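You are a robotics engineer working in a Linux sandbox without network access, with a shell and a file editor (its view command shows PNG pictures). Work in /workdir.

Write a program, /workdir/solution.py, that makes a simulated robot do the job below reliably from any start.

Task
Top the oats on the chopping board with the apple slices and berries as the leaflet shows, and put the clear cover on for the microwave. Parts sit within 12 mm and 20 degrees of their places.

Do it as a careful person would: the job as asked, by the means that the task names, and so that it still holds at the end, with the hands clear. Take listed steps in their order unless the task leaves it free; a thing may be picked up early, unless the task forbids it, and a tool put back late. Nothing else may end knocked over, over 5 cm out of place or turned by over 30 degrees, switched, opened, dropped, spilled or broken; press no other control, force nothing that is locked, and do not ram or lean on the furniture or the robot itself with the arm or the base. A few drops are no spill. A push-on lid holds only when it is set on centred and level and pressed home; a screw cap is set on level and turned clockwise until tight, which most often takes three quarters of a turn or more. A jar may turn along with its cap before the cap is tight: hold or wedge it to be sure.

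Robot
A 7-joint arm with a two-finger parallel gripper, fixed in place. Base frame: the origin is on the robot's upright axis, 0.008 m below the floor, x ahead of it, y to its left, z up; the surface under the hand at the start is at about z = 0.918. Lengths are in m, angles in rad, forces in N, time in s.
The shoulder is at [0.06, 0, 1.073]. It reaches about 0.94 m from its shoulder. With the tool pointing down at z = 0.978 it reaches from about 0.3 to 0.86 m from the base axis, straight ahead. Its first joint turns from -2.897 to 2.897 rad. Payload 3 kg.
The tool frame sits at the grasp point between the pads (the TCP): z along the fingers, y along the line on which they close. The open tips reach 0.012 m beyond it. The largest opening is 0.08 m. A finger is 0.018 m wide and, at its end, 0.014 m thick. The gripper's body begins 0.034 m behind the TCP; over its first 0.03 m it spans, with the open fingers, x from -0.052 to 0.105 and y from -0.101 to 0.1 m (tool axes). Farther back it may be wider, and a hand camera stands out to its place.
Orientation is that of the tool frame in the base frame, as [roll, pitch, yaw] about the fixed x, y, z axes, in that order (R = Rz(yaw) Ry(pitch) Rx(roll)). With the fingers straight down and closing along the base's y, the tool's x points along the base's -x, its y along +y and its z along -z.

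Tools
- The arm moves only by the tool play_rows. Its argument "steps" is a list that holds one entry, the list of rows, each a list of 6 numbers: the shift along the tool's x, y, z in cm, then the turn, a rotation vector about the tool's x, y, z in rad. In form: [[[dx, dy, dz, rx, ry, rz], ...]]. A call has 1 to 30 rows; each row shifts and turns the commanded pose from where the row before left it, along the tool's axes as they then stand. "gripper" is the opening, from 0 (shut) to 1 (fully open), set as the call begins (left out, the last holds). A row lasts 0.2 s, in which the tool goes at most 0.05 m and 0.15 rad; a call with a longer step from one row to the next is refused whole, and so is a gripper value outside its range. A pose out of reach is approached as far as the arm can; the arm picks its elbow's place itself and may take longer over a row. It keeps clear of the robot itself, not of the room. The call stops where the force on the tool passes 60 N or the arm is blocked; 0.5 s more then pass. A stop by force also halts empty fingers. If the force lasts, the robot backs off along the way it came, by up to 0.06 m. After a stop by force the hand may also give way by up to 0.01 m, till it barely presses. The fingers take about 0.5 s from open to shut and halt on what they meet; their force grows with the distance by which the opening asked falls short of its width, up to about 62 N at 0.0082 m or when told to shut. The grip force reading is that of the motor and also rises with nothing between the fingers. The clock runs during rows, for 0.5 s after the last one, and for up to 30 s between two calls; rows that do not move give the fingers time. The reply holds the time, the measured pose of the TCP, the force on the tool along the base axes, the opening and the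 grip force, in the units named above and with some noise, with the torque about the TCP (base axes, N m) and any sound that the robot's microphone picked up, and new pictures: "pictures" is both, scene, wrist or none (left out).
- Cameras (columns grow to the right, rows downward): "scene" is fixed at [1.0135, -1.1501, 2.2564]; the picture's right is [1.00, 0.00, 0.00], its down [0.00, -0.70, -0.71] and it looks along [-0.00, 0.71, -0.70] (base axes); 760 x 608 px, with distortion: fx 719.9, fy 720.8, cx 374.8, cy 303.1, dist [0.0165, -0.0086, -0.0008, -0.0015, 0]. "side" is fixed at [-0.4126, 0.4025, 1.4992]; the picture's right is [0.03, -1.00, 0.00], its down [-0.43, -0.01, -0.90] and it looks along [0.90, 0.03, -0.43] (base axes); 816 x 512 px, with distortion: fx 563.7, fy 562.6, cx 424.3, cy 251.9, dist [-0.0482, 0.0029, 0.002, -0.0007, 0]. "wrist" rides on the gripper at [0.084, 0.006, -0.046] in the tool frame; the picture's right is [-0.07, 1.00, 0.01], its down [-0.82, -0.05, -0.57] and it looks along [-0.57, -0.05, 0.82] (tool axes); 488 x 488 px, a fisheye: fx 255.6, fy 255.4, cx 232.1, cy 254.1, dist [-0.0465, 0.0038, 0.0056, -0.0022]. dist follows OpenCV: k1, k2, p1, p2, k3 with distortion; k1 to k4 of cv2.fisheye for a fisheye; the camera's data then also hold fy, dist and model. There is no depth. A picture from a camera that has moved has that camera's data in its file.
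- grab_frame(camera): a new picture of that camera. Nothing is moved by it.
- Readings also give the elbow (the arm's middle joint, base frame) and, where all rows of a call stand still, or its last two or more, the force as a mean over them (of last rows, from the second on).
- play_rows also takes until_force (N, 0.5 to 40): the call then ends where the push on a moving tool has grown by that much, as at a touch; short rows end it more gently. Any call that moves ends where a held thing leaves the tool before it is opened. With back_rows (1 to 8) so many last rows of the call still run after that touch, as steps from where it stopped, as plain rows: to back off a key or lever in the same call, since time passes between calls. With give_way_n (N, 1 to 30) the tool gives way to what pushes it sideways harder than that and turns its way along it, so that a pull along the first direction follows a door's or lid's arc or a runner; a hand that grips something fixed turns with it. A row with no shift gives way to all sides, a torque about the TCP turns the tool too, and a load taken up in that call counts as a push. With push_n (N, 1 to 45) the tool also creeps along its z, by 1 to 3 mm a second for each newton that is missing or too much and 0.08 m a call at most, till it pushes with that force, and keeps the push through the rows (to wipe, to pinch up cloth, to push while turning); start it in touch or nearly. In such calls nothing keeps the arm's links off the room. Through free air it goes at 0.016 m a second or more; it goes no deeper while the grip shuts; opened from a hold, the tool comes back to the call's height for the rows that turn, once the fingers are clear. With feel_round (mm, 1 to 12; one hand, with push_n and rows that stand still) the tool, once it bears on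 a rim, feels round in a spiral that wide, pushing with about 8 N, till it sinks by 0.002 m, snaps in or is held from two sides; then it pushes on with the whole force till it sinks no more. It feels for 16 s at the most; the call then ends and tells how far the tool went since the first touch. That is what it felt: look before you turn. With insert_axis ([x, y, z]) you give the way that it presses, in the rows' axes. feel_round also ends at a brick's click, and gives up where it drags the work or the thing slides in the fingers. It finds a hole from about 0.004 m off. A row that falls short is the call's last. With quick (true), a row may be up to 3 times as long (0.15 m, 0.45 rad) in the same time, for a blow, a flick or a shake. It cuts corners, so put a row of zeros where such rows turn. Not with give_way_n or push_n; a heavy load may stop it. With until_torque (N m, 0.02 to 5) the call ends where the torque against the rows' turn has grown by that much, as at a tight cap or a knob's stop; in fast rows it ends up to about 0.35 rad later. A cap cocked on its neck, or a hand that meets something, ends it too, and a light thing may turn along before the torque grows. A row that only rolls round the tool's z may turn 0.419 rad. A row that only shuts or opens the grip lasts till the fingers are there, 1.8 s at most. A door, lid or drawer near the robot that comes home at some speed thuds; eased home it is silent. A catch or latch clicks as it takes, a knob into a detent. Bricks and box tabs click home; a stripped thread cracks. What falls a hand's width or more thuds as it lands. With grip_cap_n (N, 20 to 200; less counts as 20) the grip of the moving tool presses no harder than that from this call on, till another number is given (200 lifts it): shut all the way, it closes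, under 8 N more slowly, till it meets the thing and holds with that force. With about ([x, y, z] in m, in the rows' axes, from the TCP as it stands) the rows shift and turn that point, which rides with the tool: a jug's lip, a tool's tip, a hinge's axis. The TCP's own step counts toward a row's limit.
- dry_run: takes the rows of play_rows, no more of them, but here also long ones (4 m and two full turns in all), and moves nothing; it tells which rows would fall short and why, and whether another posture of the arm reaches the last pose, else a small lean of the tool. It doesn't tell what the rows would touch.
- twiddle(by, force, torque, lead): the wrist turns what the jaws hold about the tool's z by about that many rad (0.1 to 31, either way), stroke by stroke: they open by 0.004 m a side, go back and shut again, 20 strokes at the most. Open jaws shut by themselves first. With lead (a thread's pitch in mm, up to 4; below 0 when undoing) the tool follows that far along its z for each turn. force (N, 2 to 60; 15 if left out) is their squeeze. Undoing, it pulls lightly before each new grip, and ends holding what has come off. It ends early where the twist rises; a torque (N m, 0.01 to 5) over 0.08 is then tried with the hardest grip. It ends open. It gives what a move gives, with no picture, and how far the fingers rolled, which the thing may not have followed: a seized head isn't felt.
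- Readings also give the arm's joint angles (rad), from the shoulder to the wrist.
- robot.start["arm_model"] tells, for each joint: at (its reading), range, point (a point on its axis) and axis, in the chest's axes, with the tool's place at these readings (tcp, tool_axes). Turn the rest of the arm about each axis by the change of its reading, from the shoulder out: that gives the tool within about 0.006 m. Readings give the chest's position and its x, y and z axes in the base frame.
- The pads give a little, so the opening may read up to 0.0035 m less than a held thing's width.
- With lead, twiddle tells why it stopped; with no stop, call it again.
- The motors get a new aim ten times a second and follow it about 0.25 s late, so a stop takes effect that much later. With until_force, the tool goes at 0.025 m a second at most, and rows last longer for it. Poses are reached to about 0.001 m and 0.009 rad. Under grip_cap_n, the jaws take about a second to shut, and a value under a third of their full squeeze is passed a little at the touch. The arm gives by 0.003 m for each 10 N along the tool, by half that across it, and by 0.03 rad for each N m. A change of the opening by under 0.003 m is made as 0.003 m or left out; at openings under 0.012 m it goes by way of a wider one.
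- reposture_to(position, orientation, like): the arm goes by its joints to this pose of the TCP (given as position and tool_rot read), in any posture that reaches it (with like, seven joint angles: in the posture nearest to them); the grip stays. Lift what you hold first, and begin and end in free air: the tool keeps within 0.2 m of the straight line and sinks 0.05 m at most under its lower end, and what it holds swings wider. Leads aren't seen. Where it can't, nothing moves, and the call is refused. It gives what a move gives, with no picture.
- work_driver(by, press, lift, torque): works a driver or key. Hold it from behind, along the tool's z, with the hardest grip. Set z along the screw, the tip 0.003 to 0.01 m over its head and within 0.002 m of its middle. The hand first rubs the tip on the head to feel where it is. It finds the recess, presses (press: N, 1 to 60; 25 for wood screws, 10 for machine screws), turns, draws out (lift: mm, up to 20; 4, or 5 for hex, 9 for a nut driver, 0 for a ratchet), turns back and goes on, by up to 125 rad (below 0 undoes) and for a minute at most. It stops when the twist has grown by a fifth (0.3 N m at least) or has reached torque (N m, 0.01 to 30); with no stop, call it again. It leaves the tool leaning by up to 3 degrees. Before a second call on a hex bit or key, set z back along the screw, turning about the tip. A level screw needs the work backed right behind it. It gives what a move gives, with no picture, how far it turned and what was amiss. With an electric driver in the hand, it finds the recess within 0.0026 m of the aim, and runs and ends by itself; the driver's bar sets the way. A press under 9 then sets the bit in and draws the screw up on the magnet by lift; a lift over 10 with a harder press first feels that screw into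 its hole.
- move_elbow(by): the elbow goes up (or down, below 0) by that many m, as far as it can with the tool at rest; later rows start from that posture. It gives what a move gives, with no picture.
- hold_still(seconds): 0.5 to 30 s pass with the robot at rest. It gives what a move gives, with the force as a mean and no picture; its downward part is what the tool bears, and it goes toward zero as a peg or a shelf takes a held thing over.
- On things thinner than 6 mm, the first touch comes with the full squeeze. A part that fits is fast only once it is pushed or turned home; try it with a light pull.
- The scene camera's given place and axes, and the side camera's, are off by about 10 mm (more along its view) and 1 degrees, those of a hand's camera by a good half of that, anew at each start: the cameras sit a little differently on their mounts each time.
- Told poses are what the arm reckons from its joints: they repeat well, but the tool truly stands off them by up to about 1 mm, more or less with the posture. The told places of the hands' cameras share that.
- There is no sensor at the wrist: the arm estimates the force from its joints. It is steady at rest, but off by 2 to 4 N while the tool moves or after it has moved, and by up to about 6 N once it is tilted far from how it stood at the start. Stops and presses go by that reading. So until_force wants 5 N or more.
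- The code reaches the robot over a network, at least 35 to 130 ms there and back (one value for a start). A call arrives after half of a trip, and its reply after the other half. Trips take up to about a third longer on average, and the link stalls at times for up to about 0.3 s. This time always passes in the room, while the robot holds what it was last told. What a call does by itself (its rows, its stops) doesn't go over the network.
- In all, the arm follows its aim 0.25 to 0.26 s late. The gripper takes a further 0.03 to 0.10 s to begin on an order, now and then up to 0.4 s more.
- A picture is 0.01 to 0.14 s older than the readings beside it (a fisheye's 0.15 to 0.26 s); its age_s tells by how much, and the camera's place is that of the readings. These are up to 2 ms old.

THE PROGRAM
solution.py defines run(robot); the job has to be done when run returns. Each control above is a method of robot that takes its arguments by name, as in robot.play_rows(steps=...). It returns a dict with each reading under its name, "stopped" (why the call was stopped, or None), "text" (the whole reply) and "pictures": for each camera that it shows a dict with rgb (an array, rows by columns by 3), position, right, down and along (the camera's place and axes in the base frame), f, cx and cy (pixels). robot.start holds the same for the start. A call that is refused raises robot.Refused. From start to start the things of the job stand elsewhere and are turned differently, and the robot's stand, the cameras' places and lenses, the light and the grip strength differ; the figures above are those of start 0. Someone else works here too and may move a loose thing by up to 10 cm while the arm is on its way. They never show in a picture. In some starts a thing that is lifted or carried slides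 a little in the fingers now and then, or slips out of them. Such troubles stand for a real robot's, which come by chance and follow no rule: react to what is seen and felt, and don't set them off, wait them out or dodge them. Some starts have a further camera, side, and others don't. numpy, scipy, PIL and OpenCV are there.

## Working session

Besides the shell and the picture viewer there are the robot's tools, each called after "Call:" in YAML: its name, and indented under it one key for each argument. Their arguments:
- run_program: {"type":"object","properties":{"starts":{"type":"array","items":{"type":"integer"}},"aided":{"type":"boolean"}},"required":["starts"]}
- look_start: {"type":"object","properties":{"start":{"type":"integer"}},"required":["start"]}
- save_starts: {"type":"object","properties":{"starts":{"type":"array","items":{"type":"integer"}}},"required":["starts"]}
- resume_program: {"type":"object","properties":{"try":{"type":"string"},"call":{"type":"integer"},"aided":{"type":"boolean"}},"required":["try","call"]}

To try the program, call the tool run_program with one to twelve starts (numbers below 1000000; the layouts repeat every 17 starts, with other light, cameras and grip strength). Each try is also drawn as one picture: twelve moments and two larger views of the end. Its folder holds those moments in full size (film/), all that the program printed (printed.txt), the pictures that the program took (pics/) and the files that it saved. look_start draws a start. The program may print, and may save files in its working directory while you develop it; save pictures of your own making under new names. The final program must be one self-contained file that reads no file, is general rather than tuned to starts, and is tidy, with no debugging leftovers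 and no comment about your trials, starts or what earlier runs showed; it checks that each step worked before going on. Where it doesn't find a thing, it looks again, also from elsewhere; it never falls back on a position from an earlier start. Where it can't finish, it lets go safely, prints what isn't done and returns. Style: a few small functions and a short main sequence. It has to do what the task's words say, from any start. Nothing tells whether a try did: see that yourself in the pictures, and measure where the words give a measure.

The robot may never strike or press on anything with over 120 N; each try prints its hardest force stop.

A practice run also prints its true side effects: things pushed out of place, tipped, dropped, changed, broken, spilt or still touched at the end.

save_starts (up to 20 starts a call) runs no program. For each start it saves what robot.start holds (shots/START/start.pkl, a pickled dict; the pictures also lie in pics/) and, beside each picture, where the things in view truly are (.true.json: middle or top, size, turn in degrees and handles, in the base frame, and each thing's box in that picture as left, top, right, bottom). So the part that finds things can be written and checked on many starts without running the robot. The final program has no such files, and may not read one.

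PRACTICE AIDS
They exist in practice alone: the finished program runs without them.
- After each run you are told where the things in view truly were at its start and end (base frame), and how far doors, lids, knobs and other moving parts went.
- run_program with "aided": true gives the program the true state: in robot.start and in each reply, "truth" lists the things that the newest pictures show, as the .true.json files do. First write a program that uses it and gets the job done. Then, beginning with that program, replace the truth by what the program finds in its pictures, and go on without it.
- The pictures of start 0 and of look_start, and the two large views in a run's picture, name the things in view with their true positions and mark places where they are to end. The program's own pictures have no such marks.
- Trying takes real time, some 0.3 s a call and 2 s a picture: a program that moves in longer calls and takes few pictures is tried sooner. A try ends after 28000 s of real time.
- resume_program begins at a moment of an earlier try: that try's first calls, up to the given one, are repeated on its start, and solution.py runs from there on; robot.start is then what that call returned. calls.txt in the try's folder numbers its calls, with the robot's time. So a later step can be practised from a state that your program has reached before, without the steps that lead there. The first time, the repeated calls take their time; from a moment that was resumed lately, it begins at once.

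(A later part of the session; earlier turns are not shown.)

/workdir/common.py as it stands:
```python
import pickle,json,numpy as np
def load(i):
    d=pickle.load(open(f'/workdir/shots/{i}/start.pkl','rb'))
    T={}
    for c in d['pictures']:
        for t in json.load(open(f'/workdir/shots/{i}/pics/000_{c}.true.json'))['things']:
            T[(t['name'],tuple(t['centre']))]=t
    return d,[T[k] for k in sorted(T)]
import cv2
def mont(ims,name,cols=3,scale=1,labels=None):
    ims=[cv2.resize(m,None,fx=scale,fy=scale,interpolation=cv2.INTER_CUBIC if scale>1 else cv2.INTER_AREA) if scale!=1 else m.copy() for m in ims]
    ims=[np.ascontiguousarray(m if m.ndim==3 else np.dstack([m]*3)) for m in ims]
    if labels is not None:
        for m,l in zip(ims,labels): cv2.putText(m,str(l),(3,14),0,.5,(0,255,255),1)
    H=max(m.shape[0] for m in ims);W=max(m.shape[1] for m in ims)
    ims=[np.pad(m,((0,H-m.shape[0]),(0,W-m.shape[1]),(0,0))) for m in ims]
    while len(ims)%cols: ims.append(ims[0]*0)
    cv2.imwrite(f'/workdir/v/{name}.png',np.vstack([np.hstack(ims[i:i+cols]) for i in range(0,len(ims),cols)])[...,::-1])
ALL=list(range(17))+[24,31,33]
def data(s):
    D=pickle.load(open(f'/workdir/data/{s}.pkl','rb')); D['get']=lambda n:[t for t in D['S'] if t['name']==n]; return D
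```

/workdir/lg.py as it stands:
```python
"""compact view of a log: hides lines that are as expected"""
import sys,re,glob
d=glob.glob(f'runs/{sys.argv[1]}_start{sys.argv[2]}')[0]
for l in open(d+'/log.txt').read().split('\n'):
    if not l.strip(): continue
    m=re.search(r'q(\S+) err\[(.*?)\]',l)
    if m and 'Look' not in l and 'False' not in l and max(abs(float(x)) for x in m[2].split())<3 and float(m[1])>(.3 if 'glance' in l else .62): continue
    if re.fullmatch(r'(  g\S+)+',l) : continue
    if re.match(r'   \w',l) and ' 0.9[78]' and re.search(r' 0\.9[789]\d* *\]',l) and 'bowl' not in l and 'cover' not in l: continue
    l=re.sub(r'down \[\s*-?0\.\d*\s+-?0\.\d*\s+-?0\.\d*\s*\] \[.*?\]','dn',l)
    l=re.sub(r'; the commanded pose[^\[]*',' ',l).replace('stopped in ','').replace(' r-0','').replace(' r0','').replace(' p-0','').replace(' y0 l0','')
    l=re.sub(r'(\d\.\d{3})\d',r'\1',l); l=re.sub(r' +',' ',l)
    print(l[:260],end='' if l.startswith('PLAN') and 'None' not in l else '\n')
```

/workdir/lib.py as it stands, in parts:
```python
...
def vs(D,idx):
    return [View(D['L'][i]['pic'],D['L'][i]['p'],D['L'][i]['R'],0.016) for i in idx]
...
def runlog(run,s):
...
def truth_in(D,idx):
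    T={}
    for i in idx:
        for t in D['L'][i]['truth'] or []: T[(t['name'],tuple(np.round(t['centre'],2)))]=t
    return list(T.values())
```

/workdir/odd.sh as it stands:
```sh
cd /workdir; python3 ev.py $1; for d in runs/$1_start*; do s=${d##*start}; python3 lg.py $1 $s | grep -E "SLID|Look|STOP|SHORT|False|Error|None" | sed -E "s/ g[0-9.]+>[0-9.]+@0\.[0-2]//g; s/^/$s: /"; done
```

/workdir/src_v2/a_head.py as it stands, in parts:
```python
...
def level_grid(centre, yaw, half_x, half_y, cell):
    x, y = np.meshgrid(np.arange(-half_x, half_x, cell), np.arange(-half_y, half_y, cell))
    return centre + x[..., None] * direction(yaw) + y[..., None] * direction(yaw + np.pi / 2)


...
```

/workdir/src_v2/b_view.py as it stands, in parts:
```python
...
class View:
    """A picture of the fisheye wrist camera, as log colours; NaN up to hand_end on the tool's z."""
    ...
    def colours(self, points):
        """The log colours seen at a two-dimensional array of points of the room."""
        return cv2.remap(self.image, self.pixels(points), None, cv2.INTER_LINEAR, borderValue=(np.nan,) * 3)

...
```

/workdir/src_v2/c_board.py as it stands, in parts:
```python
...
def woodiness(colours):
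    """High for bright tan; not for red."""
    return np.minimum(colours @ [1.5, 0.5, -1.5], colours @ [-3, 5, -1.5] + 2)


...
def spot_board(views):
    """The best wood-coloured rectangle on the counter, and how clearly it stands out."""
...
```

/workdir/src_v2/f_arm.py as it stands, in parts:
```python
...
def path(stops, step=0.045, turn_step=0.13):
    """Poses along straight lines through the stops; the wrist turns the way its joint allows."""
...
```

Call:
run_program:
  starts: [103,107,108,111,112,113,114,115,117]
  aided: true

```text
start 103: the program ran to its end; ended at 638 s after 411 calls; force stops 0; side effects: none; picture: runs/027_start103/film.png
truly, at the start (base frame, m): oat bowl middle [0.54, 0.387, 0.95], turned -39.0 degrees; apple slice middle [0.64, 0.166, 0.924], turned -111.0 degrees; blackberry middle [0.775, 0.331, 0.927], turned -97.0 degrees; apple slice middle [0.507, 0.271, 0.924], turned -127.0 degrees; blackberry middle [0.665, 0.152, 0.912], turned -165.0 degrees; apple slice middle [0.625, 0.316, 0.924], turned 115.0 degrees; blackberry middle [0.755, 0.287, 0.927], turned -112.0 degrees; raspberry middle [0.437, 0.31, 0.927], turned 46.0 degrees; microwave cover middle [0.419, 0.505, 0.949], turned 52.0 degrees; apple middle [0.224, 0.554, 0.934], turned -82.0 degrees; chopping board middle [0.524, 0.4, 0.909], turned -39.0 degrees
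truly, at the end (base frame, m): oat bowl middle [0.558, 0.434, 0.95], turned -45.0 degrees; apple slice middle [0.517, 0.444, 0.977], turned 165.0 degrees; blackberry middle [0.599, 0.423, 0.98], turned -141.0 degrees; apple slice middle [0.587, 0.462, 0.977], turned 45.0 degrees; blackberry middle [0.525, 0.402, 0.98], turned -75.0 degrees; apple slice middle [0.569, 0.395, 0.977], turned -74.0 degrees; blackberry middle [0.546, 0.477, 0.98], turned -82.0 degrees; raspberry middle [0.554, 0.435, 0.98], turned 113.0 degrees; microwave cover middle [0.556, 0.435, 1.007], turned 36.0 degrees; chopping board middle [0.524, 0.4, 0.909], turned -39.0 degrees; leaflet middle [0.557, 0.712, 1.033], turned -40.0 degrees; apple middle [0.224, 0.554, 0.934], turned -82.0 degrees
Looking again: the apple slice was not gripped. / The oats are topped and covered.

start 107: the program ran to its end; ended at 623 s after 413 calls; force stops 0; side effects: none; picture: runs/027_start107/film.png
truly, at the start (base frame, m): oat bowl middle [0.645, 0.342, 0.966], turned -42.0 degrees; apple slice middle [0.453, 0.387, 0.94], turned 20.0 degrees; blackberry middle [0.814, 0.346, 0.929], turned -131.0 degrees; apple slice middle [0.689, 0.092, 0.926], turned 16.0 degrees; blackberry middle [0.68, 0.447, 0.944], turned -173.0 degrees; apple slice middle [0.667, 0.201, 0.94], turned 173.0 degrees; blackberry middle [0.759, 0.18, 0.944], turned 161.0 degrees; raspberry middle [0.672, 0.143, 0.943], turned 124.0 degrees; microwave cover middle [0.511, 0.495, 0.965], turned 135.0 degrees
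truly, at the end (base frame, m): oat bowl middle [0.593, 0.313, 0.966], turned -41.0 degrees; apple slice middle [0.551, 0.32, 0.993], turned 169.0 degrees; blackberry middle [0.636, 0.304, 0.997], turned -22.0 degrees; apple slice middle [0.62, 0.345, 0.993], turned 49.0 degrees; blackberry middle [0.563, 0.279, 0.997], turned -138.0 degrees; apple slice middle [0.605, 0.272, 0.993], turned -72.0 degrees; blackberry middle [0.578, 0.354, 0.997], turned -150.0 degrees; raspberry middle [0.595, 0.315, 0.996], turned 105.0 degrees; microwave cover middle [0.593, 0.312, 1.024], turned 124.0 degrees; chopping board middle [0.619, 0.37, 0.925], turned -50.0 degrees; apple middle [0.372, 0.565, 0.951], turned -116.0 degrees; leaflet middle [0.726, 0.606, 1.045], turned -49.0 degrees
truly, parts that move: kitchen scale tare button slides from 0 (shut) to 2 (open) mm: -0 at the start, -0 to -0 on the way, -0 at the end
The oats are topped and covered.

start 108: the program ran to its end; ended at 1012 s after 661 calls; force stops 0; side effects: none; picture: runs/027_start108/film.png
truly, at the start (base frame, m): oat bowl middle [0.489, 0.421, 0.956], turned -37.0 degrees; apple slice middle [0.61, 0.264, 0.931], turned 77.0 degrees; blackberry middle [0.543, 0.193, 0.92], turned -65.0 degrees; apple slice middle [0.686, 0.426, 0.918], turned -65.0 degrees; blackberry middle [0.378, 0.363, 0.921], turned 115.0 degrees; apple slice middle [0.533, 0.528, 0.931], turned -67.0 degrees; blackberry middle [0.335, 0.399, 0.921], turned -137.0 degrees; raspberry middle [0.747, 0.321, 0.92], turned 16.0 degrees; microwave cover middle [0.361, 0.541, 0.956], turned -35.0 degrees; chopping board middle [0.474, 0.445, 0.916], turned -43.0 degrees
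truly, at the end (base frame, m): oat bowl middle [0.477, 0.415, 0.956], turned -37.0 degrees; apple slice middle [0.435, 0.42, 0.984], turned 173.0 degrees; blackberry middle [0.459, 0.455, 0.987], turned -12.0 degrees; apple slice middle [0.492, 0.377, 0.984], turned -67.0 degrees; blackberry middle [0.518, 0.41, 0.987], turned -117.0 degrees; apple slice middle [0.5, 0.447, 0.984], turned 53.0 degrees; blackberry middle [0.449, 0.38, 0.987], turned -129.0 degrees; raspberry middle [0.477, 0.412, 0.986], turned -29.0 degrees; microwave cover middle [0.474, 0.413, 1.014], turned -40.0 degrees; chopping board middle [0.474, 0.445, 0.916], turned -43.0 degrees; apple middle [0.207, 0.616, 0.942], turned -124.0 degrees; leaflet middle [0.516, 0.738, 1.035], turned -43.0 degrees
truly, parts that move: kitchen scale tare button slides from 0 (shut) to 2 (open) mm: -0 at the start, -0 to -0 on the way, -0 at the end
Looking again: the apple slice was not gripped. / Looking again: stopped in row 7: the held thing left the tool; the commanded pose is now the measured one. / The oats are topped and covered.

start 111: the program ran to its end; ended at 414 s after 219 calls; force stops 0; side effects: none; picture: runs/027_start111/film.png
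truly, at the start (base frame, m): oat bowl middle [0.493, 0.544, 0.966], turned -47.0 degrees; apple slice middle [0.45, 0.425, 0.94], turned -20.0 degrees; blackberry middle [0.62, 0.502, 0.943], turned 130.0 degrees; apple slice middle [0.654, 0.545, 0.94], turned -47.0 degrees; blackberry middle [0.427, 0.657, 0.943], turned -31.0 degrees; apple slice middle [0.497, 0.363, 0.94], turned -69.0 degrees; blackberry middle [0.586, 0.487, 0.943], turned -34.0 degrees; raspberry middle [0.586, 0.579, 0.943], turned 167.0 degrees; microwave cover middle [0.285, 0.615, 0.965], turned -46.0 degrees; apple middle [0.187, 0.731, 0.95], turned -71.0 degrees
truly, at the end (base frame, m): oat bowl middle [0.493, 0.544, 0.966], turned -47.0 degrees; apple slice middle [0.45, 0.425, 0.94], turned -20.0 degrees; blackberry middle [0.62, 0.502, 0.943], turned 130.0 degrees; apple slice middle [0.654, 0.545, 0.94], turned -47.0 degrees; apple slice middle [0.497, 0.363, 0.94], turned -69.0 degrees; blackberry middle [0.586, 0.487, 0.943], turned -34.0 degrees; raspberry middle [0.586, 0.579, 0.943], turned 167.0 degrees; microwave cover middle [0.285, 0.615, 0.965], turned -46.0 degrees
 chopping board was not found. / Looking again: the chopping board was not found. / Looking again: the chopping board was not found. / Looking again: the chopping board was not found. / Looking again: the chopping board was not found. / Looking again: the chopping board was not found. / Looking again: the chopping board was not found. / Looking again: the chopping board was not found. / Looking again: the chopping board was not found. / Looking again: the chopping board was not found. / Looking again: the chopping board was not found. / Looking again: the chopping board was not found. / Not in place: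 apple slice, apple slice, apple slice, raspberry, blackberry, blackberry, blackberry, cover.

start 112: the program ran to its end; ended at 531 s after 377 calls; force stops 0; side effects: none; picture: runs/027_start112/film.png
truly, at the start (base frame, m): oat bowl middle [0.585, 0.38, 0.965], turned -41.0 degrees; apple slice middle [0.613, 0.218, 0.939], turned -55.0 degrees; blackberry middle [0.646, 0.132, 0.929], turned 126.0 degrees; apple slice middle [0.706, 0.325, 0.939], turned 129.0 degrees; blackberry middle [0.669, 0.498, 0.929], turned -95.0 degrees; apple slice middle [0.782, 0.334, 0.939], turned 144.0 degrees; blackberry middle [0.854, 0.284, 0.929], turned -75.0 degrees; raspberry middle [0.657, 0.217, 0.942], turned -164.0 degrees; microwave cover middle [0.46, 0.521, 0.964], turned 53.0 degrees; chopping board middle [0.585, 0.394, 0.925], turned -49.0 degrees; apple middle [0.33, 0.604, 0.951], turned -158.0 degrees
truly, at the end (base frame, m): oat bowl middle [0.535, 0.371, 0.965], turned -42.0 degrees; apple slice middle [0.563, 0.402, 0.992], turned 48.0 degrees; blackberry middle [0.523, 0.413, 0.996], turned 178.0 degrees; apple slice middle [0.496, 0.379, 0.992], turned 167.0 degrees; blackberry middle [0.578, 0.361, 0.996], turned -152.0 degrees; apple slice middle [0.548, 0.331, 0.992], turned -73.0 degrees; blackberry middle [0.507, 0.339, 0.996], turned 138.0 degrees; raspberry middle [0.536, 0.366, 0.995], turned -139.0 degrees; microwave cover middle [0.538, 0.369, 1.023], turned 40.0 degrees; chopping board middle [0.583, 0.394, 0.925], turned -49.0 degrees; apple middle [0.33, 0.604, 0.951], turned -158.0 degrees; leaflet middle [0.687, 0.674, 1.051], turned -49.0 degrees
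truly, parts that move: kitchen scale tare button slides from 0 (shut) to 2 (open) mm: -0 at the start, -0 to -0 on the way, -0 at the end
The oats are topped and covered.

start 113: the program ran to its end; ended at 590 s after 397 calls; force stops 0; side effects: none; picture: runs/027_start113/film.png
truly, at the start (base frame, m): oat bowl middle [0.556, 0.438, 0.966], turned -34.0 degrees; apple slice middle [0.631, 0.541, 0.94], turned -6.0 degrees; blackberry middle [0.708, 0.399, 0.943], turned 70.0 degrees; apple slice middle [0.756, 0.441, 0.94], turned 136.0 degrees; blackberry middle [0.484, 0.326, 0.928], turned -41.0 degrees; apple slice middle [0.43, 0.419, 0.94], turned -29.0 degrees; blackberry middle [0.588, 0.283, 0.943], turned 29.0 degrees; raspberry middle [0.704, 0.271, 0.943], turned 86.0 degrees; microwave cover middle [0.444, 0.581, 0.965], turned -85.0 degrees; chopping board middle [0.568, 0.454, 0.925], turned -44.0 degrees; apple middle [0.278, 0.637, 0.95], turned -155.0 degrees
truly, at the end (base frame, m): oat bowl middle [0.494, 0.431, 0.966], turned -34.0 degrees; apple slice middle [0.513, 0.395, 0.993], turned -64.0 degrees; blackberry middle [0.47, 0.395, 0.996], turned 51.0 degrees; apple slice middle [0.517, 0.463, 0.993], turned 56.0 degrees; blackberry middle [0.537, 0.428, 0.996], turned 61.0 degrees; apple slice middle [0.455, 0.434, 0.993], turned 176.0 degrees; blackberry middle [0.475, 0.471, 0.996], turned 71.0 degrees; raspberry middle [0.492, 0.432, 0.996], turned 179.0 degrees; microwave cover middle [0.494, 0.429, 1.023], turned -89.0 degrees; apple middle [0.278, 0.637, 0.95], turned -155.0 degrees; chopping board middle [0.568, 0.454, 0.925], turned -44.0 degrees; leaflet middle [0.643, 0.741, 1.048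], turned -44.0 degrees; pot holder middle [0.19, 0.789, 0.921], its own corners [[0.047, 0.797, 0.921], [0.165, 0.651, 0.92], [0.326, 0.781, 0.921], [0.208, 0.927, 0.921]], 100% lying open
truly, parts that move: kitchen scale tare button slides from 0 (shut) to 2 (open) mm: -0 at the start, -0 to -0 on the way, -0 at the end
The oats are topped and covered.

start 114: the program ran to its end; ended at 625 s after 391 calls; force stops 0; side effects: none; picture: runs/027_start114/film.png
truly, at the start (base frame, m): oat bowl middle [0.55, 0.551, 0.949], turned -143.0 degrees; apple slice middle [0.653, 0.304, 0.909], turned 62.0 degrees; blackberry middle [0.525, 0.366, 0.926], turned -100.0 degrees; apple slice middle [0.685, 0.38, 0.923], turned 109.0 degrees; blackberry middle [0.573, 0.342, 0.926], turned 20.0 degrees; apple slice middle [0.476, 0.462, 0.923], turned -119.0 degrees; blackberry middle [0.51, 0.413, 0.926], turned -55.0 degrees; raspberry middle [0.701, 0.493, 0.926], turned 44.0 degrees; microwave cover middle [0.381, 0.586, 0.948], turned -81.0 degrees; apple middle [0.217, 0.692, 0.933], turned -109.0 degrees; chopping board middle [0.512, 0.53, 0.908], turned -41.0 degrees
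truly, at the end (base frame, m): oat bowl middle [0.55, 0.551, 0.949], turned -143.0 degrees; apple slice middle [0.566, 0.591, 0.976], turned 67.0 degrees; blackberry middle [0.594, 0.557, 0.979], turned -169.0 degrees; apple slice middle [0.574, 0.519, 0.976], turned -53.0 degrees; blackberry middle [0.533, 0.511, 0.979], turned 11.0 degrees; apple slice middle [0.508, 0.546, 0.976], turned -173.0 degrees; blackberry middle [0.523, 0.587, 0.979], turned -17.0 degrees; raspberry middle [0.551, 0.55, 0.979], turned -31.0 degrees; microwave cover middle [0.549, 0.552, 1.006], turned -104.0 degrees; chopping board middle [0.512, 0.53, 0.908], turned -41.0 degrees; apple middle [0.217, 0.692, 0.933], turned -109.0 degrees; leaflet middle [0.571, 0.82, 1.034], turned -41.0 degrees
Looking again: the apple slice was not gripped. / The oats are topped and covered.

start 115: the program ran to its end; ended at 634 s after 416 calls; force stops 0; side effects: none; picture: runs/027_start115/film.png
truly, at the start (base frame, m): oat bowl middle [0.456, 0.307, 0.946], turned 39.0 degrees; apple slice middle [0.548, 0.451, 0.925], turned 51.0 degrees; blackberry middle [0.586, 0.257, 0.929], turned -6.0 degrees; apple slice middle [0.612, 0.521, 0.925], turned -71.0 degrees; blackberry middle [0.682, 0.249, 0.929], turned -136.0 degrees; apple slice middle [0.771, 0.275, 0.925], turned 50.0 degrees; blackberry middle [0.636, 0.186, 0.929], turned -150.0 degrees; raspberry middle [0.618, 0.399, 0.928], turned 2.0 degrees; microwave cover middle [0.372, 0.506, 0.95], turned 19.0 degrees; apple middle [0.287, 0.636, 0.937], turned -139.0 degrees
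truly, at the end (base frame, m): oat bowl middle [0.498, 0.34, 0.951], turned 37.0 degrees; apple slice middle [0.539, 0.346, 0.978], turned 7.0 degrees; blackberry middle [0.516, 0.381, 0.982], turned 106.0 degrees; apple slice middle [0.474, 0.372, 0.978], turned 128.0 degrees; blackberry middle [0.524, 0.305, 0.982], turned -85.0 degrees; apple slice middle [0.482, 0.302, 0.978], turned -113.0 degrees; blackberry middle [0.454, 0.335, 0.982], turned 157.0 degrees; raspberry middle [0.496, 0.337, 0.981], turned -148.0 degrees; microwave cover middle [0.498, 0.34, 1.008], turned -2.0 degrees; chopping board middle [0.546, 0.421, 0.911], turned -52.0 degrees; apple middle [0.287, 0.636, 0.937], turned -139.0 degrees; leaflet middle [0.667, 0.697, 1.043], turned -51.0 degrees
truly, parts that move: kitchen scale tare button slides from 0 (shut) to 2 (open) mm: -0 at the start, -0 to -0 on the way, -0 at the end
The oats are topped and covered.

start 117: the program ran to its end; ended at 900 s after 537 calls; force stops 0; side effects: none; picture: runs/027_start117/film.png
truly, at the start (base frame, m): oat bowl middle [0.494, 0.453, 0.96], turned -39.0 degrees; apple slice middle [0.382, 0.396, 0.929], turned 26.0 degrees; blackberry middle [0.632, 0.423, 0.937], turned -135.0 degrees; apple slice middle [0.619, 0.256, 0.934], turned -121.0 degrees; blackberry middle [0.542, 0.244, 0.922], turned 3.0 degrees; apple slice middle [0.584, 0.302, 0.934], turned 92.0 degrees; blackberry middle [0.702, 0.381, 0.937], turned -7.0 degrees; raspberry middle [0.653, 0.533, 0.922], turned -40.0 degrees; microwave cover middle [0.335, 0.588, 0.959], turned 2.0 degrees; chopping board middle [0.491, 0.474, 0.919], turned -39.0 degrees
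truly, at the end (base frame, m): oat bowl middle [0.489, 0.437, 0.96], turned -39.0 degrees; apple slice middle [0.503, 0.398, 0.987], turned -69.0 degrees; blackberry middle [0.461, 0.403, 0.99], turned 171.0 degrees; apple slice middle [0.449, 0.443, 0.987], turned 171.0 degrees; blackberry middle [0.532, 0.43, 0.99], turned 99.0 degrees; apple slice middle [0.515, 0.47, 0.987], turned 51.0 degrees; blackberry middle [0.472, 0.478, 0.99], turned 14.0 degrees; raspberry middle [0.49, 0.433, 0.989], turned -12.0 degrees; microwave cover middle [0.489, 0.436, 1.017], turned -7.0 degrees; chopping board middle [0.491, 0.474, 0.919], turned -39.0 degrees; apple middle [0.202, 0.639, 0.944], turned -129.0 degrees; leaflet middle [0.517, 0.758, 1.044], turned -36.0 degrees
truly, parts that move: kitchen scale tare button slides from 0 (shut) to 2 (open) mm: -0 at the start, -0 to -0 on the way, -0 at the end
Looking again: the hand cannot get at the raspberry. / Looking again: the hand cannot get at the raspberry. / Looking again: the hand cannot get at the raspberry. / The oats are topped and covered.
```

```bash
cd /workdir && sh odd.sh 027
```

```text
start103 OK  a2 a3 a2 r4 b1 b2 b2 m2 | pinch 20.0@1.8 21.4@1.1 21.6@1.1 22.0@1.4 | aOaaarbbbc stops 0 unreach 0
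start107 OK  a3 a4 a4 r3 b1 b1 b1 m1 | pinch 20.1@1.6 21.7@1.3 21.1@1.5 | Oaaaarbbbc stops 0 unreach 0
start108 OK  a1 a3 a2 r3/t129 b1/t51 b2 b3 m4 | pinch 21.1@1.7 21.1@1.0 20.9@1.4 | Oaaaaaaaaaarbbbc stops 2 unreach 0
start111 FAIL a145/-90d a141/177d a110/57d r113 b153 b139 b86 m227 | pinch  |  stops 0 unreach 0
start112 OK  a3 a1 a3 r5 b2 b2 b1 m4 | pinch 20.0@1.6 21.4@1.2 20.8@1.1 | Oaaarbbbc stops 0 unreach 0
start113 OK  a1 a1 a2 r2 b1 b1 b1/t51 m2 | pinch 20.0@1.6 21.3@1.6 | aaaaOarbbbc stops 0 unreach 0
start114 OK  a1 a4 a3 r1 b1 b1 b1 m1 | pinch 20.0@1.5 20.4@2.1 20.7@2.1 | aaaarbbbc stops 1 unreach 0
start115 OK  a1 a2 a3 r4 b1 b1 b1 m0 | pinch 19.4@1.5 21.1@1.1 21.5@1.5 | Oaaaaarbbbc stops 1 unreach 0
start117 OK  a3 a2 a3 r4/t90 b1 b1 b1/t129 m1 | pinch 22.1@1.3 20.4@1.7 21.8@1.3 21.4@1.3 | aaarbrrrrOrbbbc stops 1 unreach 0
103: PLAN 48 t 98.0 apple slice [0.641 0.169 0.936 ] h-111 p17 w53 wd0.018 sl0.013 c0.82 -> [0.563 0.416 0.99 ] h51 p17 w191 dnLooking again: the apple slice was not gripped.
108: PLAN 102 t 174.9 apple slice [0.682 0.424 0.924] h-136 w10 wd0.044 sl0.013 c0.46 -> [0.656 0.380 0.939] h-27 w121 STOP 109 row 1: the force on the tool changed by as much as was asked [0.682, 0.423, 0.930] [1.2, 0.4, 1.0] 0.058 4.2
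108:  down [-0.1 -0.4 6.6] [1.2, 0.4, 1.0] g57.0>58.1@3.2Looking again: the apple slice was not gripped.
108:  SHORT withdraw [0.681 0.423 1.144] h-136 w10 for [0.682 0.423 1.198 ] h-136 p0 w10 [0.557, 0.927, 0.148, 0.456, -0.12, 1.763, -0.145]
108: PLAN 225 t 386.5 apple slice None
108: PLAN 276 t 455.9 apple slice [0.631 0.31 0.941] h135 p52 w-74 wd0.046 sl0.013 c0.56 -> [0.627 0.303 0.942] h-90 p-34 w62 dn g0.0>44.5@18.2 STOP 289 row 7: the held thing left the tool [0.653, 0.271, 1.020] [4.3, 0.2, 0.4] 0.012 0.1
108: Looking again: row 7: the held thing left the tool 
111: Looking again: the chopping board was not found.
111: Looking again: the chopping board was not found.
111: Looking again: the chopping board was not found.
111: Looking again: the chopping board was not found.
111: Looking again: the chopping board was not found.
111: Looking again: the chopping board was not found.
111: Looking again: the chopping board was not found.
111: Looking again: the chopping board was not found.
111: Looking again: the chopping board was not found.
111: Looking again: the chopping board was not found.
111: Looking again: the chopping board was not found.
111: Looking again: the chopping board was not found.
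113: PLAN 135 t 229.1 apple slice None
114: PLAN 81 t 142.0 apple slice [0.660 0.3 0.916] h-28 w126 wd0.046 sl0.013 c0.23 -> [0.669 0.390 0.931] h-0 w147 STOP 90 row 1: the force on the tool changed by as much as was asked [0.660, 0.300, 0.928] [0.3, 0.9, -0.4] 0.058 0.1
114:  down [ 0.3 0.8 12.6] [0.3, 0.9, -0.4]Looking again: the apple slice was not gripped.
115: PLAN 228 t 373.0 raspberry [0.620 0.400 0.932] h30 w174 wd0.021 sl0.013 c0.31 -> [0.494 0.333 0.986] h-120 w22 dn g20.3>19.9@0.3 STOP 242 row 1: the held thing left the tool [0.620, 0.400, 0.933] [-0.1, -1.7, 0.4] 0.019 1.5
117: PLAN 150 t 240.6 raspberry None
117: PLAN 194 t 303.5 raspberry None
117: Looking again: the hand cannot get at the raspberry.
117: PLAN 235 t 395.1 raspberry None
117: Looking again: the hand cannot get at the raspberry.
117: PLAN 280 t 492.9 raspberry None
117: Looking again: the hand cannot get at the raspberry.
117: PLAN 322 t 586.2 raspberry None
117: PLAN 469 t 805.5 blackberry [0.542 0.243 0.926] h-105 w48 wd0.022 sl0.013 c0.00 -> [0.532 0.428 0.994] h-9 w129 dn g22.7>22.1@0.6 STOP 481 row 1: the held thing left the tool [0.542, 0.243, 0.926] [-0.1, -0.4, 1.6] 0.021 1.3
```

```bash
cd /workdir && cat > t19.py <<'E'
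from lib import *
import os
D=runlog('027',111); View.mount_error=np.zeros(6); ims=[D['L'][i]['pic']['rgb'] for i in (1,2)]
for n in (3,7,9): print(spot_board(vs(D,range(n))))
V=vs(D,range(3)); print([t for t in truth_in(D,range(9)) if 'board' in t['name']])
g=level_grid(np.array([.4,.3,.932]),0,.73,.73,.003); w=np.nanmean([woodiness(v.colours(g)) for v in V],0); ims.append(np.clip(np.nan_to_num(w-np.nanmedian(w))*100+100,0,255).astype(np.uint8)[::-1])
for s,n0,n1 in ((108,102,109),(114,81,90)):
    D=runlog('027',s); i=[i for i,l in enumerate(D['L']) if n0<l['n']<n1][0]; ims.append(D['L'][i]['pic']['rgb'])
    for j in (i-1,i,i+2,i+8): print(s,j,[(t['centre'],t['yaw']) for t in D['L'][j]['truth'] if 'slice' in t['name']])
D=runlog('027',117); i=[i for i,l in enumerate(D['L']) if l['n']<150][-1]; ims.append(D['L'][i]['pic']['rgb'])
if os.path.exists('v/rel.png'): os.remove('v/rel.png')
mont(ims[:6],'rel',3,1)
E
python3 t19.py; grep -B1 -A3 "PLAN 102" runs/027_start108/log.txt;  grep -B1 -A3 "PLAN 81" runs/027_start114/log.txt; grep -B1 -A4 "PLAN 48" runs/027_start103/log.txt; python3 lg.py 027 117 | grep -E "PLAN (1[5-9]|[23])" | cut -c1-170
```

```text
(array([0.466, 0.562, 0.932, 2.402, 0.243, 0.127]), np.float64(0.3442550683846433))
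(array([0.467, 0.56 , 0.932, 2.396, 0.242, 0.127]), np.float64(0.4117758564087973))
(array([0.449, 0.578, 0.932, 2.387, 0.268, 0.126]), np.float64(0.4102660658974993))
[{'name': 'chopping board', 'centre': [0.462, 0.556, 0.925], 'size': [0.491, 0.249, 0.015], 'yaw': -42.0, 'tilt': 0, 'foot_top_z': [0.918, 0.932]}]
108 32 [([0.589, 0.424, 1.003], -149.0), ([0.686, 0.426, 0.918], -65.0), ([0.533, 0.528, 0.931], -67.0)]
108 33 [([0.669, 0.439, 1.001], 45.0), ([0.686, 0.426, 0.918], -65.0), ([0.533, 0.528, 0.931], -67.0)]
108 35 [([0.665, 0.448, 0.919], 47.0), ([0.693, 0.421, 0.918], -71.0), ([0.533, 0.528, 0.931], -67.0)]
108 41 [([0.665, 0.448, 0.919], 47.0), ([0.693, 0.421, 0.918], -71.0), ([0.533, 0.528, 0.931], -67.0)]
114 28 [([0.653, 0.304, 0.909], 62.0), ([0.574, 0.519, 0.976], -53.0), ([0.476, 0.462, 0.923], -119.0)]
114 29 [([0.653, 0.304, 0.909], 62.0), ([0.574, 0.519, 0.976], -53.0), ([0.476, 0.462, 0.923], -119.0)]
114 31 [([0.625, 0.249, 0.909], 60.0), ([0.574, 0.519, 0.976], -53.0), ([0.476, 0.462, 0.923], -119.0)]
114 37 [([0.625, 0.249, 0.909], 60.0), ([0.574, 0.519, 0.976], -53.0), ([0.476, 0.462, 0.923], -119.0)]
  m33 apple [0.6859 0.4259 0.9171] y296 l0 q0.99 err[-0.1 -0.1 -0.9] tilt0
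PLAN 102 t 174.9 apple slice [0.6823 0.4242 0.9241] h-136 p-0 r0 w10 wd0.044 sl0.013 c0.46 -> [0.6563 0.3808 0.9391] h-27 p-0 r0 w121
  g57.0>56.7@0.1
  glance34 True apple [0.6857 0.4253 0.9171] y295 l0 q0.99 err[-0.3 -0.7 -0.9] tilt0 grip 0.0567 0.0
  STOP 109 stopped in row 1: the force on the tool changed by as much as was asked; the commanded pose now lies on the row's line, as far along as the tool got [0.6822, 0.4238, 0.9307] [1.2, 0.4, 1.0] 0.0581 4.2
  m29 apple [0.6537 0.3035 0.9092] y62 l0 q0.95 err[ 0.7 -0.5  0.2] tilt0
PLAN 81 t 142.0 apple slice [0.6603 0.3    0.9162] h-28 p-0 r0 w126 wd0.046 sl0.013 c0.23 -> [0.669  0.3908 0.9312] h-0 p-0 r0 w147
  g59.0>58.8@0.1
  glance30 True apple [0.6541 0.3033 0.9092] y62 l0 q0.95 err[ 1.1 -0.7  0.2] tilt0 grip 0.0588 0.1
  STOP 90 stopped in row 1: the force on the tool changed by as much as was asked; the commanded pose now lies on the row's line, as far along as the tool got [0.6606, 0.3008, 0.9288] [0.3, 0.9, -0.4] 0.0588 0.1
  m20 apple [0.64   0.1663 0.9235] y249 l0 q0.98 err[ 0.   0.3 -0.5] tilt0
PLAN 48 t 98.0 apple slice [0.6411 0.169  0.936 ] h-111 p17 r-0 w53 wd0.018 sl0.013 c0.82 -> [0.5635 0.4169 0.99  ] h51 p17 r0 w191
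  g31.0>31.6@0.0
  glance21 True apple [0.64   0.1661 0.9235] y249 l0 q0.98 err[-0.   0.1 -0.5] tilt0 grip 0.0316 0.0
  down [ 0.4 -0.5  0.3] [0.8, -0.8, 0.5]  g0.0>0.0@0.1  g31.0>31.0@0.1Looking again: the apple slice was not gripped.

PLAN 150 t 240.6 raspberry None
PLAN 159 t 257.0 blackberry [0.632 0.422 0.941 ] h-15 w129 wd0.022 sl0.013 c0.01 -> [0.612 0.329 0.942 ] h-15 w134 dn g28.0>27.9@0.1 g25.5>24.9@0.0 g22.5>22.1@1.3 dn g25.
PLAN 194 t 303.5 raspberry None
PLAN 235 t 395.1 raspberry None
PLAN 280 t 492.9 raspberry None
PLAN 322 t 586.2 raspberry None
PLAN 323 t 586.2 bowl [0.567 0.440 0.994] h-99 r-11 w40 wd0.004 sl0.018 c0.00 -> [0.559 0.425 0.994] h-99 r-11 w41 g22.0>22.1@0.1 B down [-1. -0.2 0.3] [0.5, -0.9, -0.2] 
PLAN 361 t 644.0 raspberry [0.651 0.527 0.928] h-105 p-17 w33 wd0.021 sl0.013 c1.16 -> [0.491 0.427 0.996] h-77 p-17 w58 dn g27.0>27.0@0.1 g24.6>23.9@0.0 g21.5>21.1@0.7 g
```

View /workdir/v/rel.png

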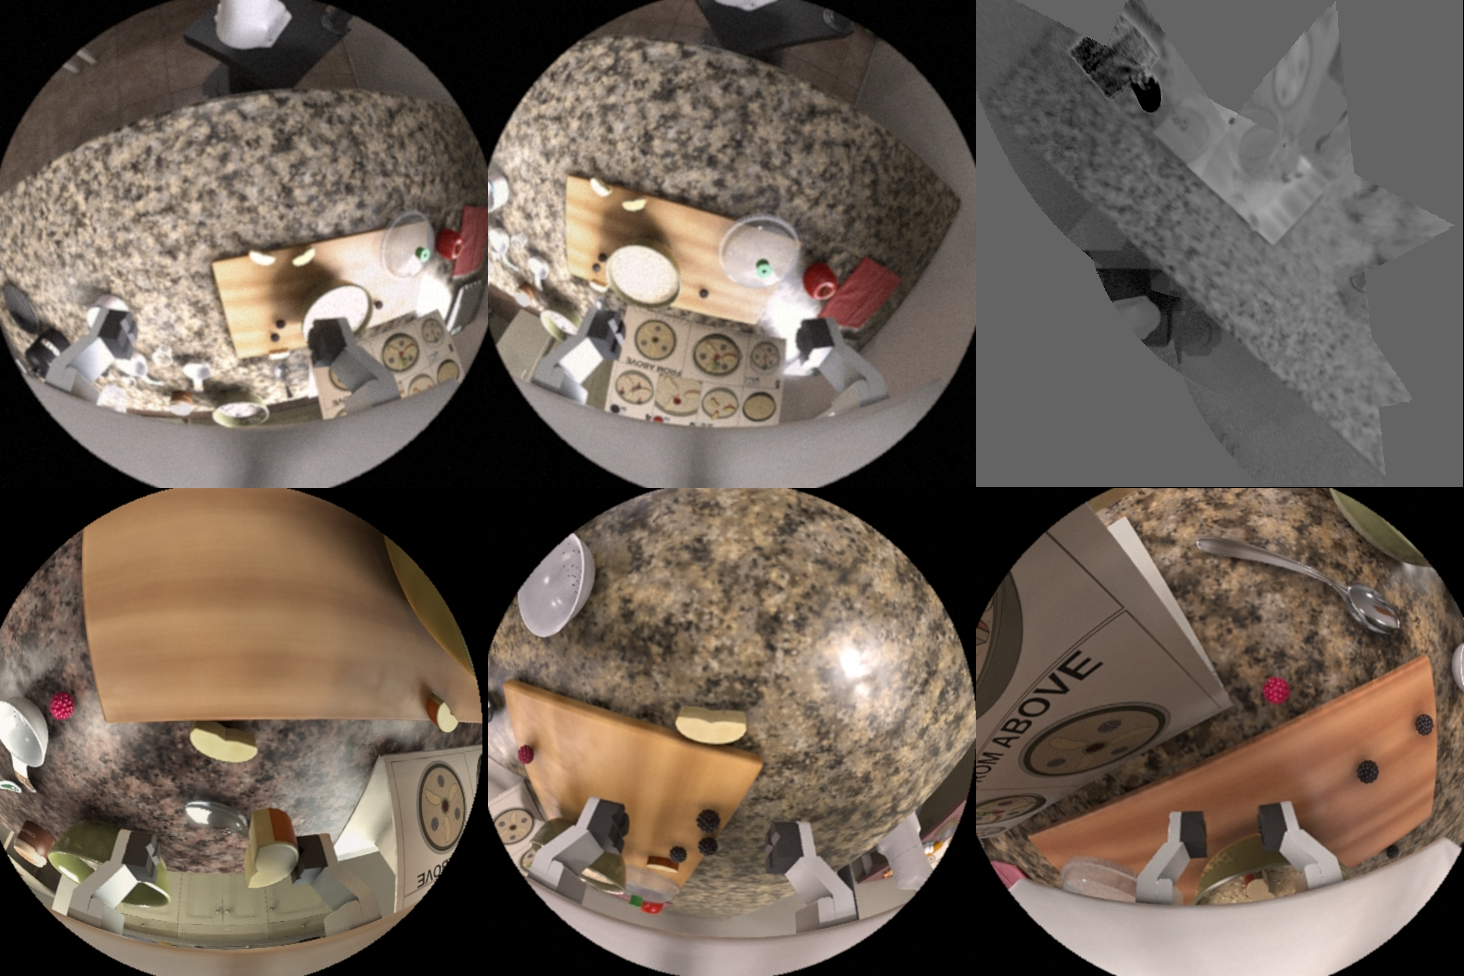

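```bash
cd /workdir && wc -l src/* && cat mk.sh odd.sh
```

```text
   71 src/a_head.py
  109 src/b_view.py
   46 src/c_board.py
  176 src/d_things.py
  109 src/e_room.py
  181 src/f_arm.py
  230 src/g_kitchen.py
  267 src/h_handle.py
  146 src/i_job.py
 1335 total
cd /workdir; if [ "$1" = final ]; then cat src/*.py > solution.py; else cat src/*.py dev.py > solution.py; fi; python3 -c "import solution"; wc -l solution.py
cd /workdir; python3 ev.py $1; for d in runs/$1_start*; do s=${d##*start}; python3 lg.py $1 $s | grep -E "SLID|Look|STOP|SHORT|False|Error|None" | sed -E "s/ g[0-9.]+>[0-9.]+@0\.[0-2]//g; s/^/$s: /"; done
```

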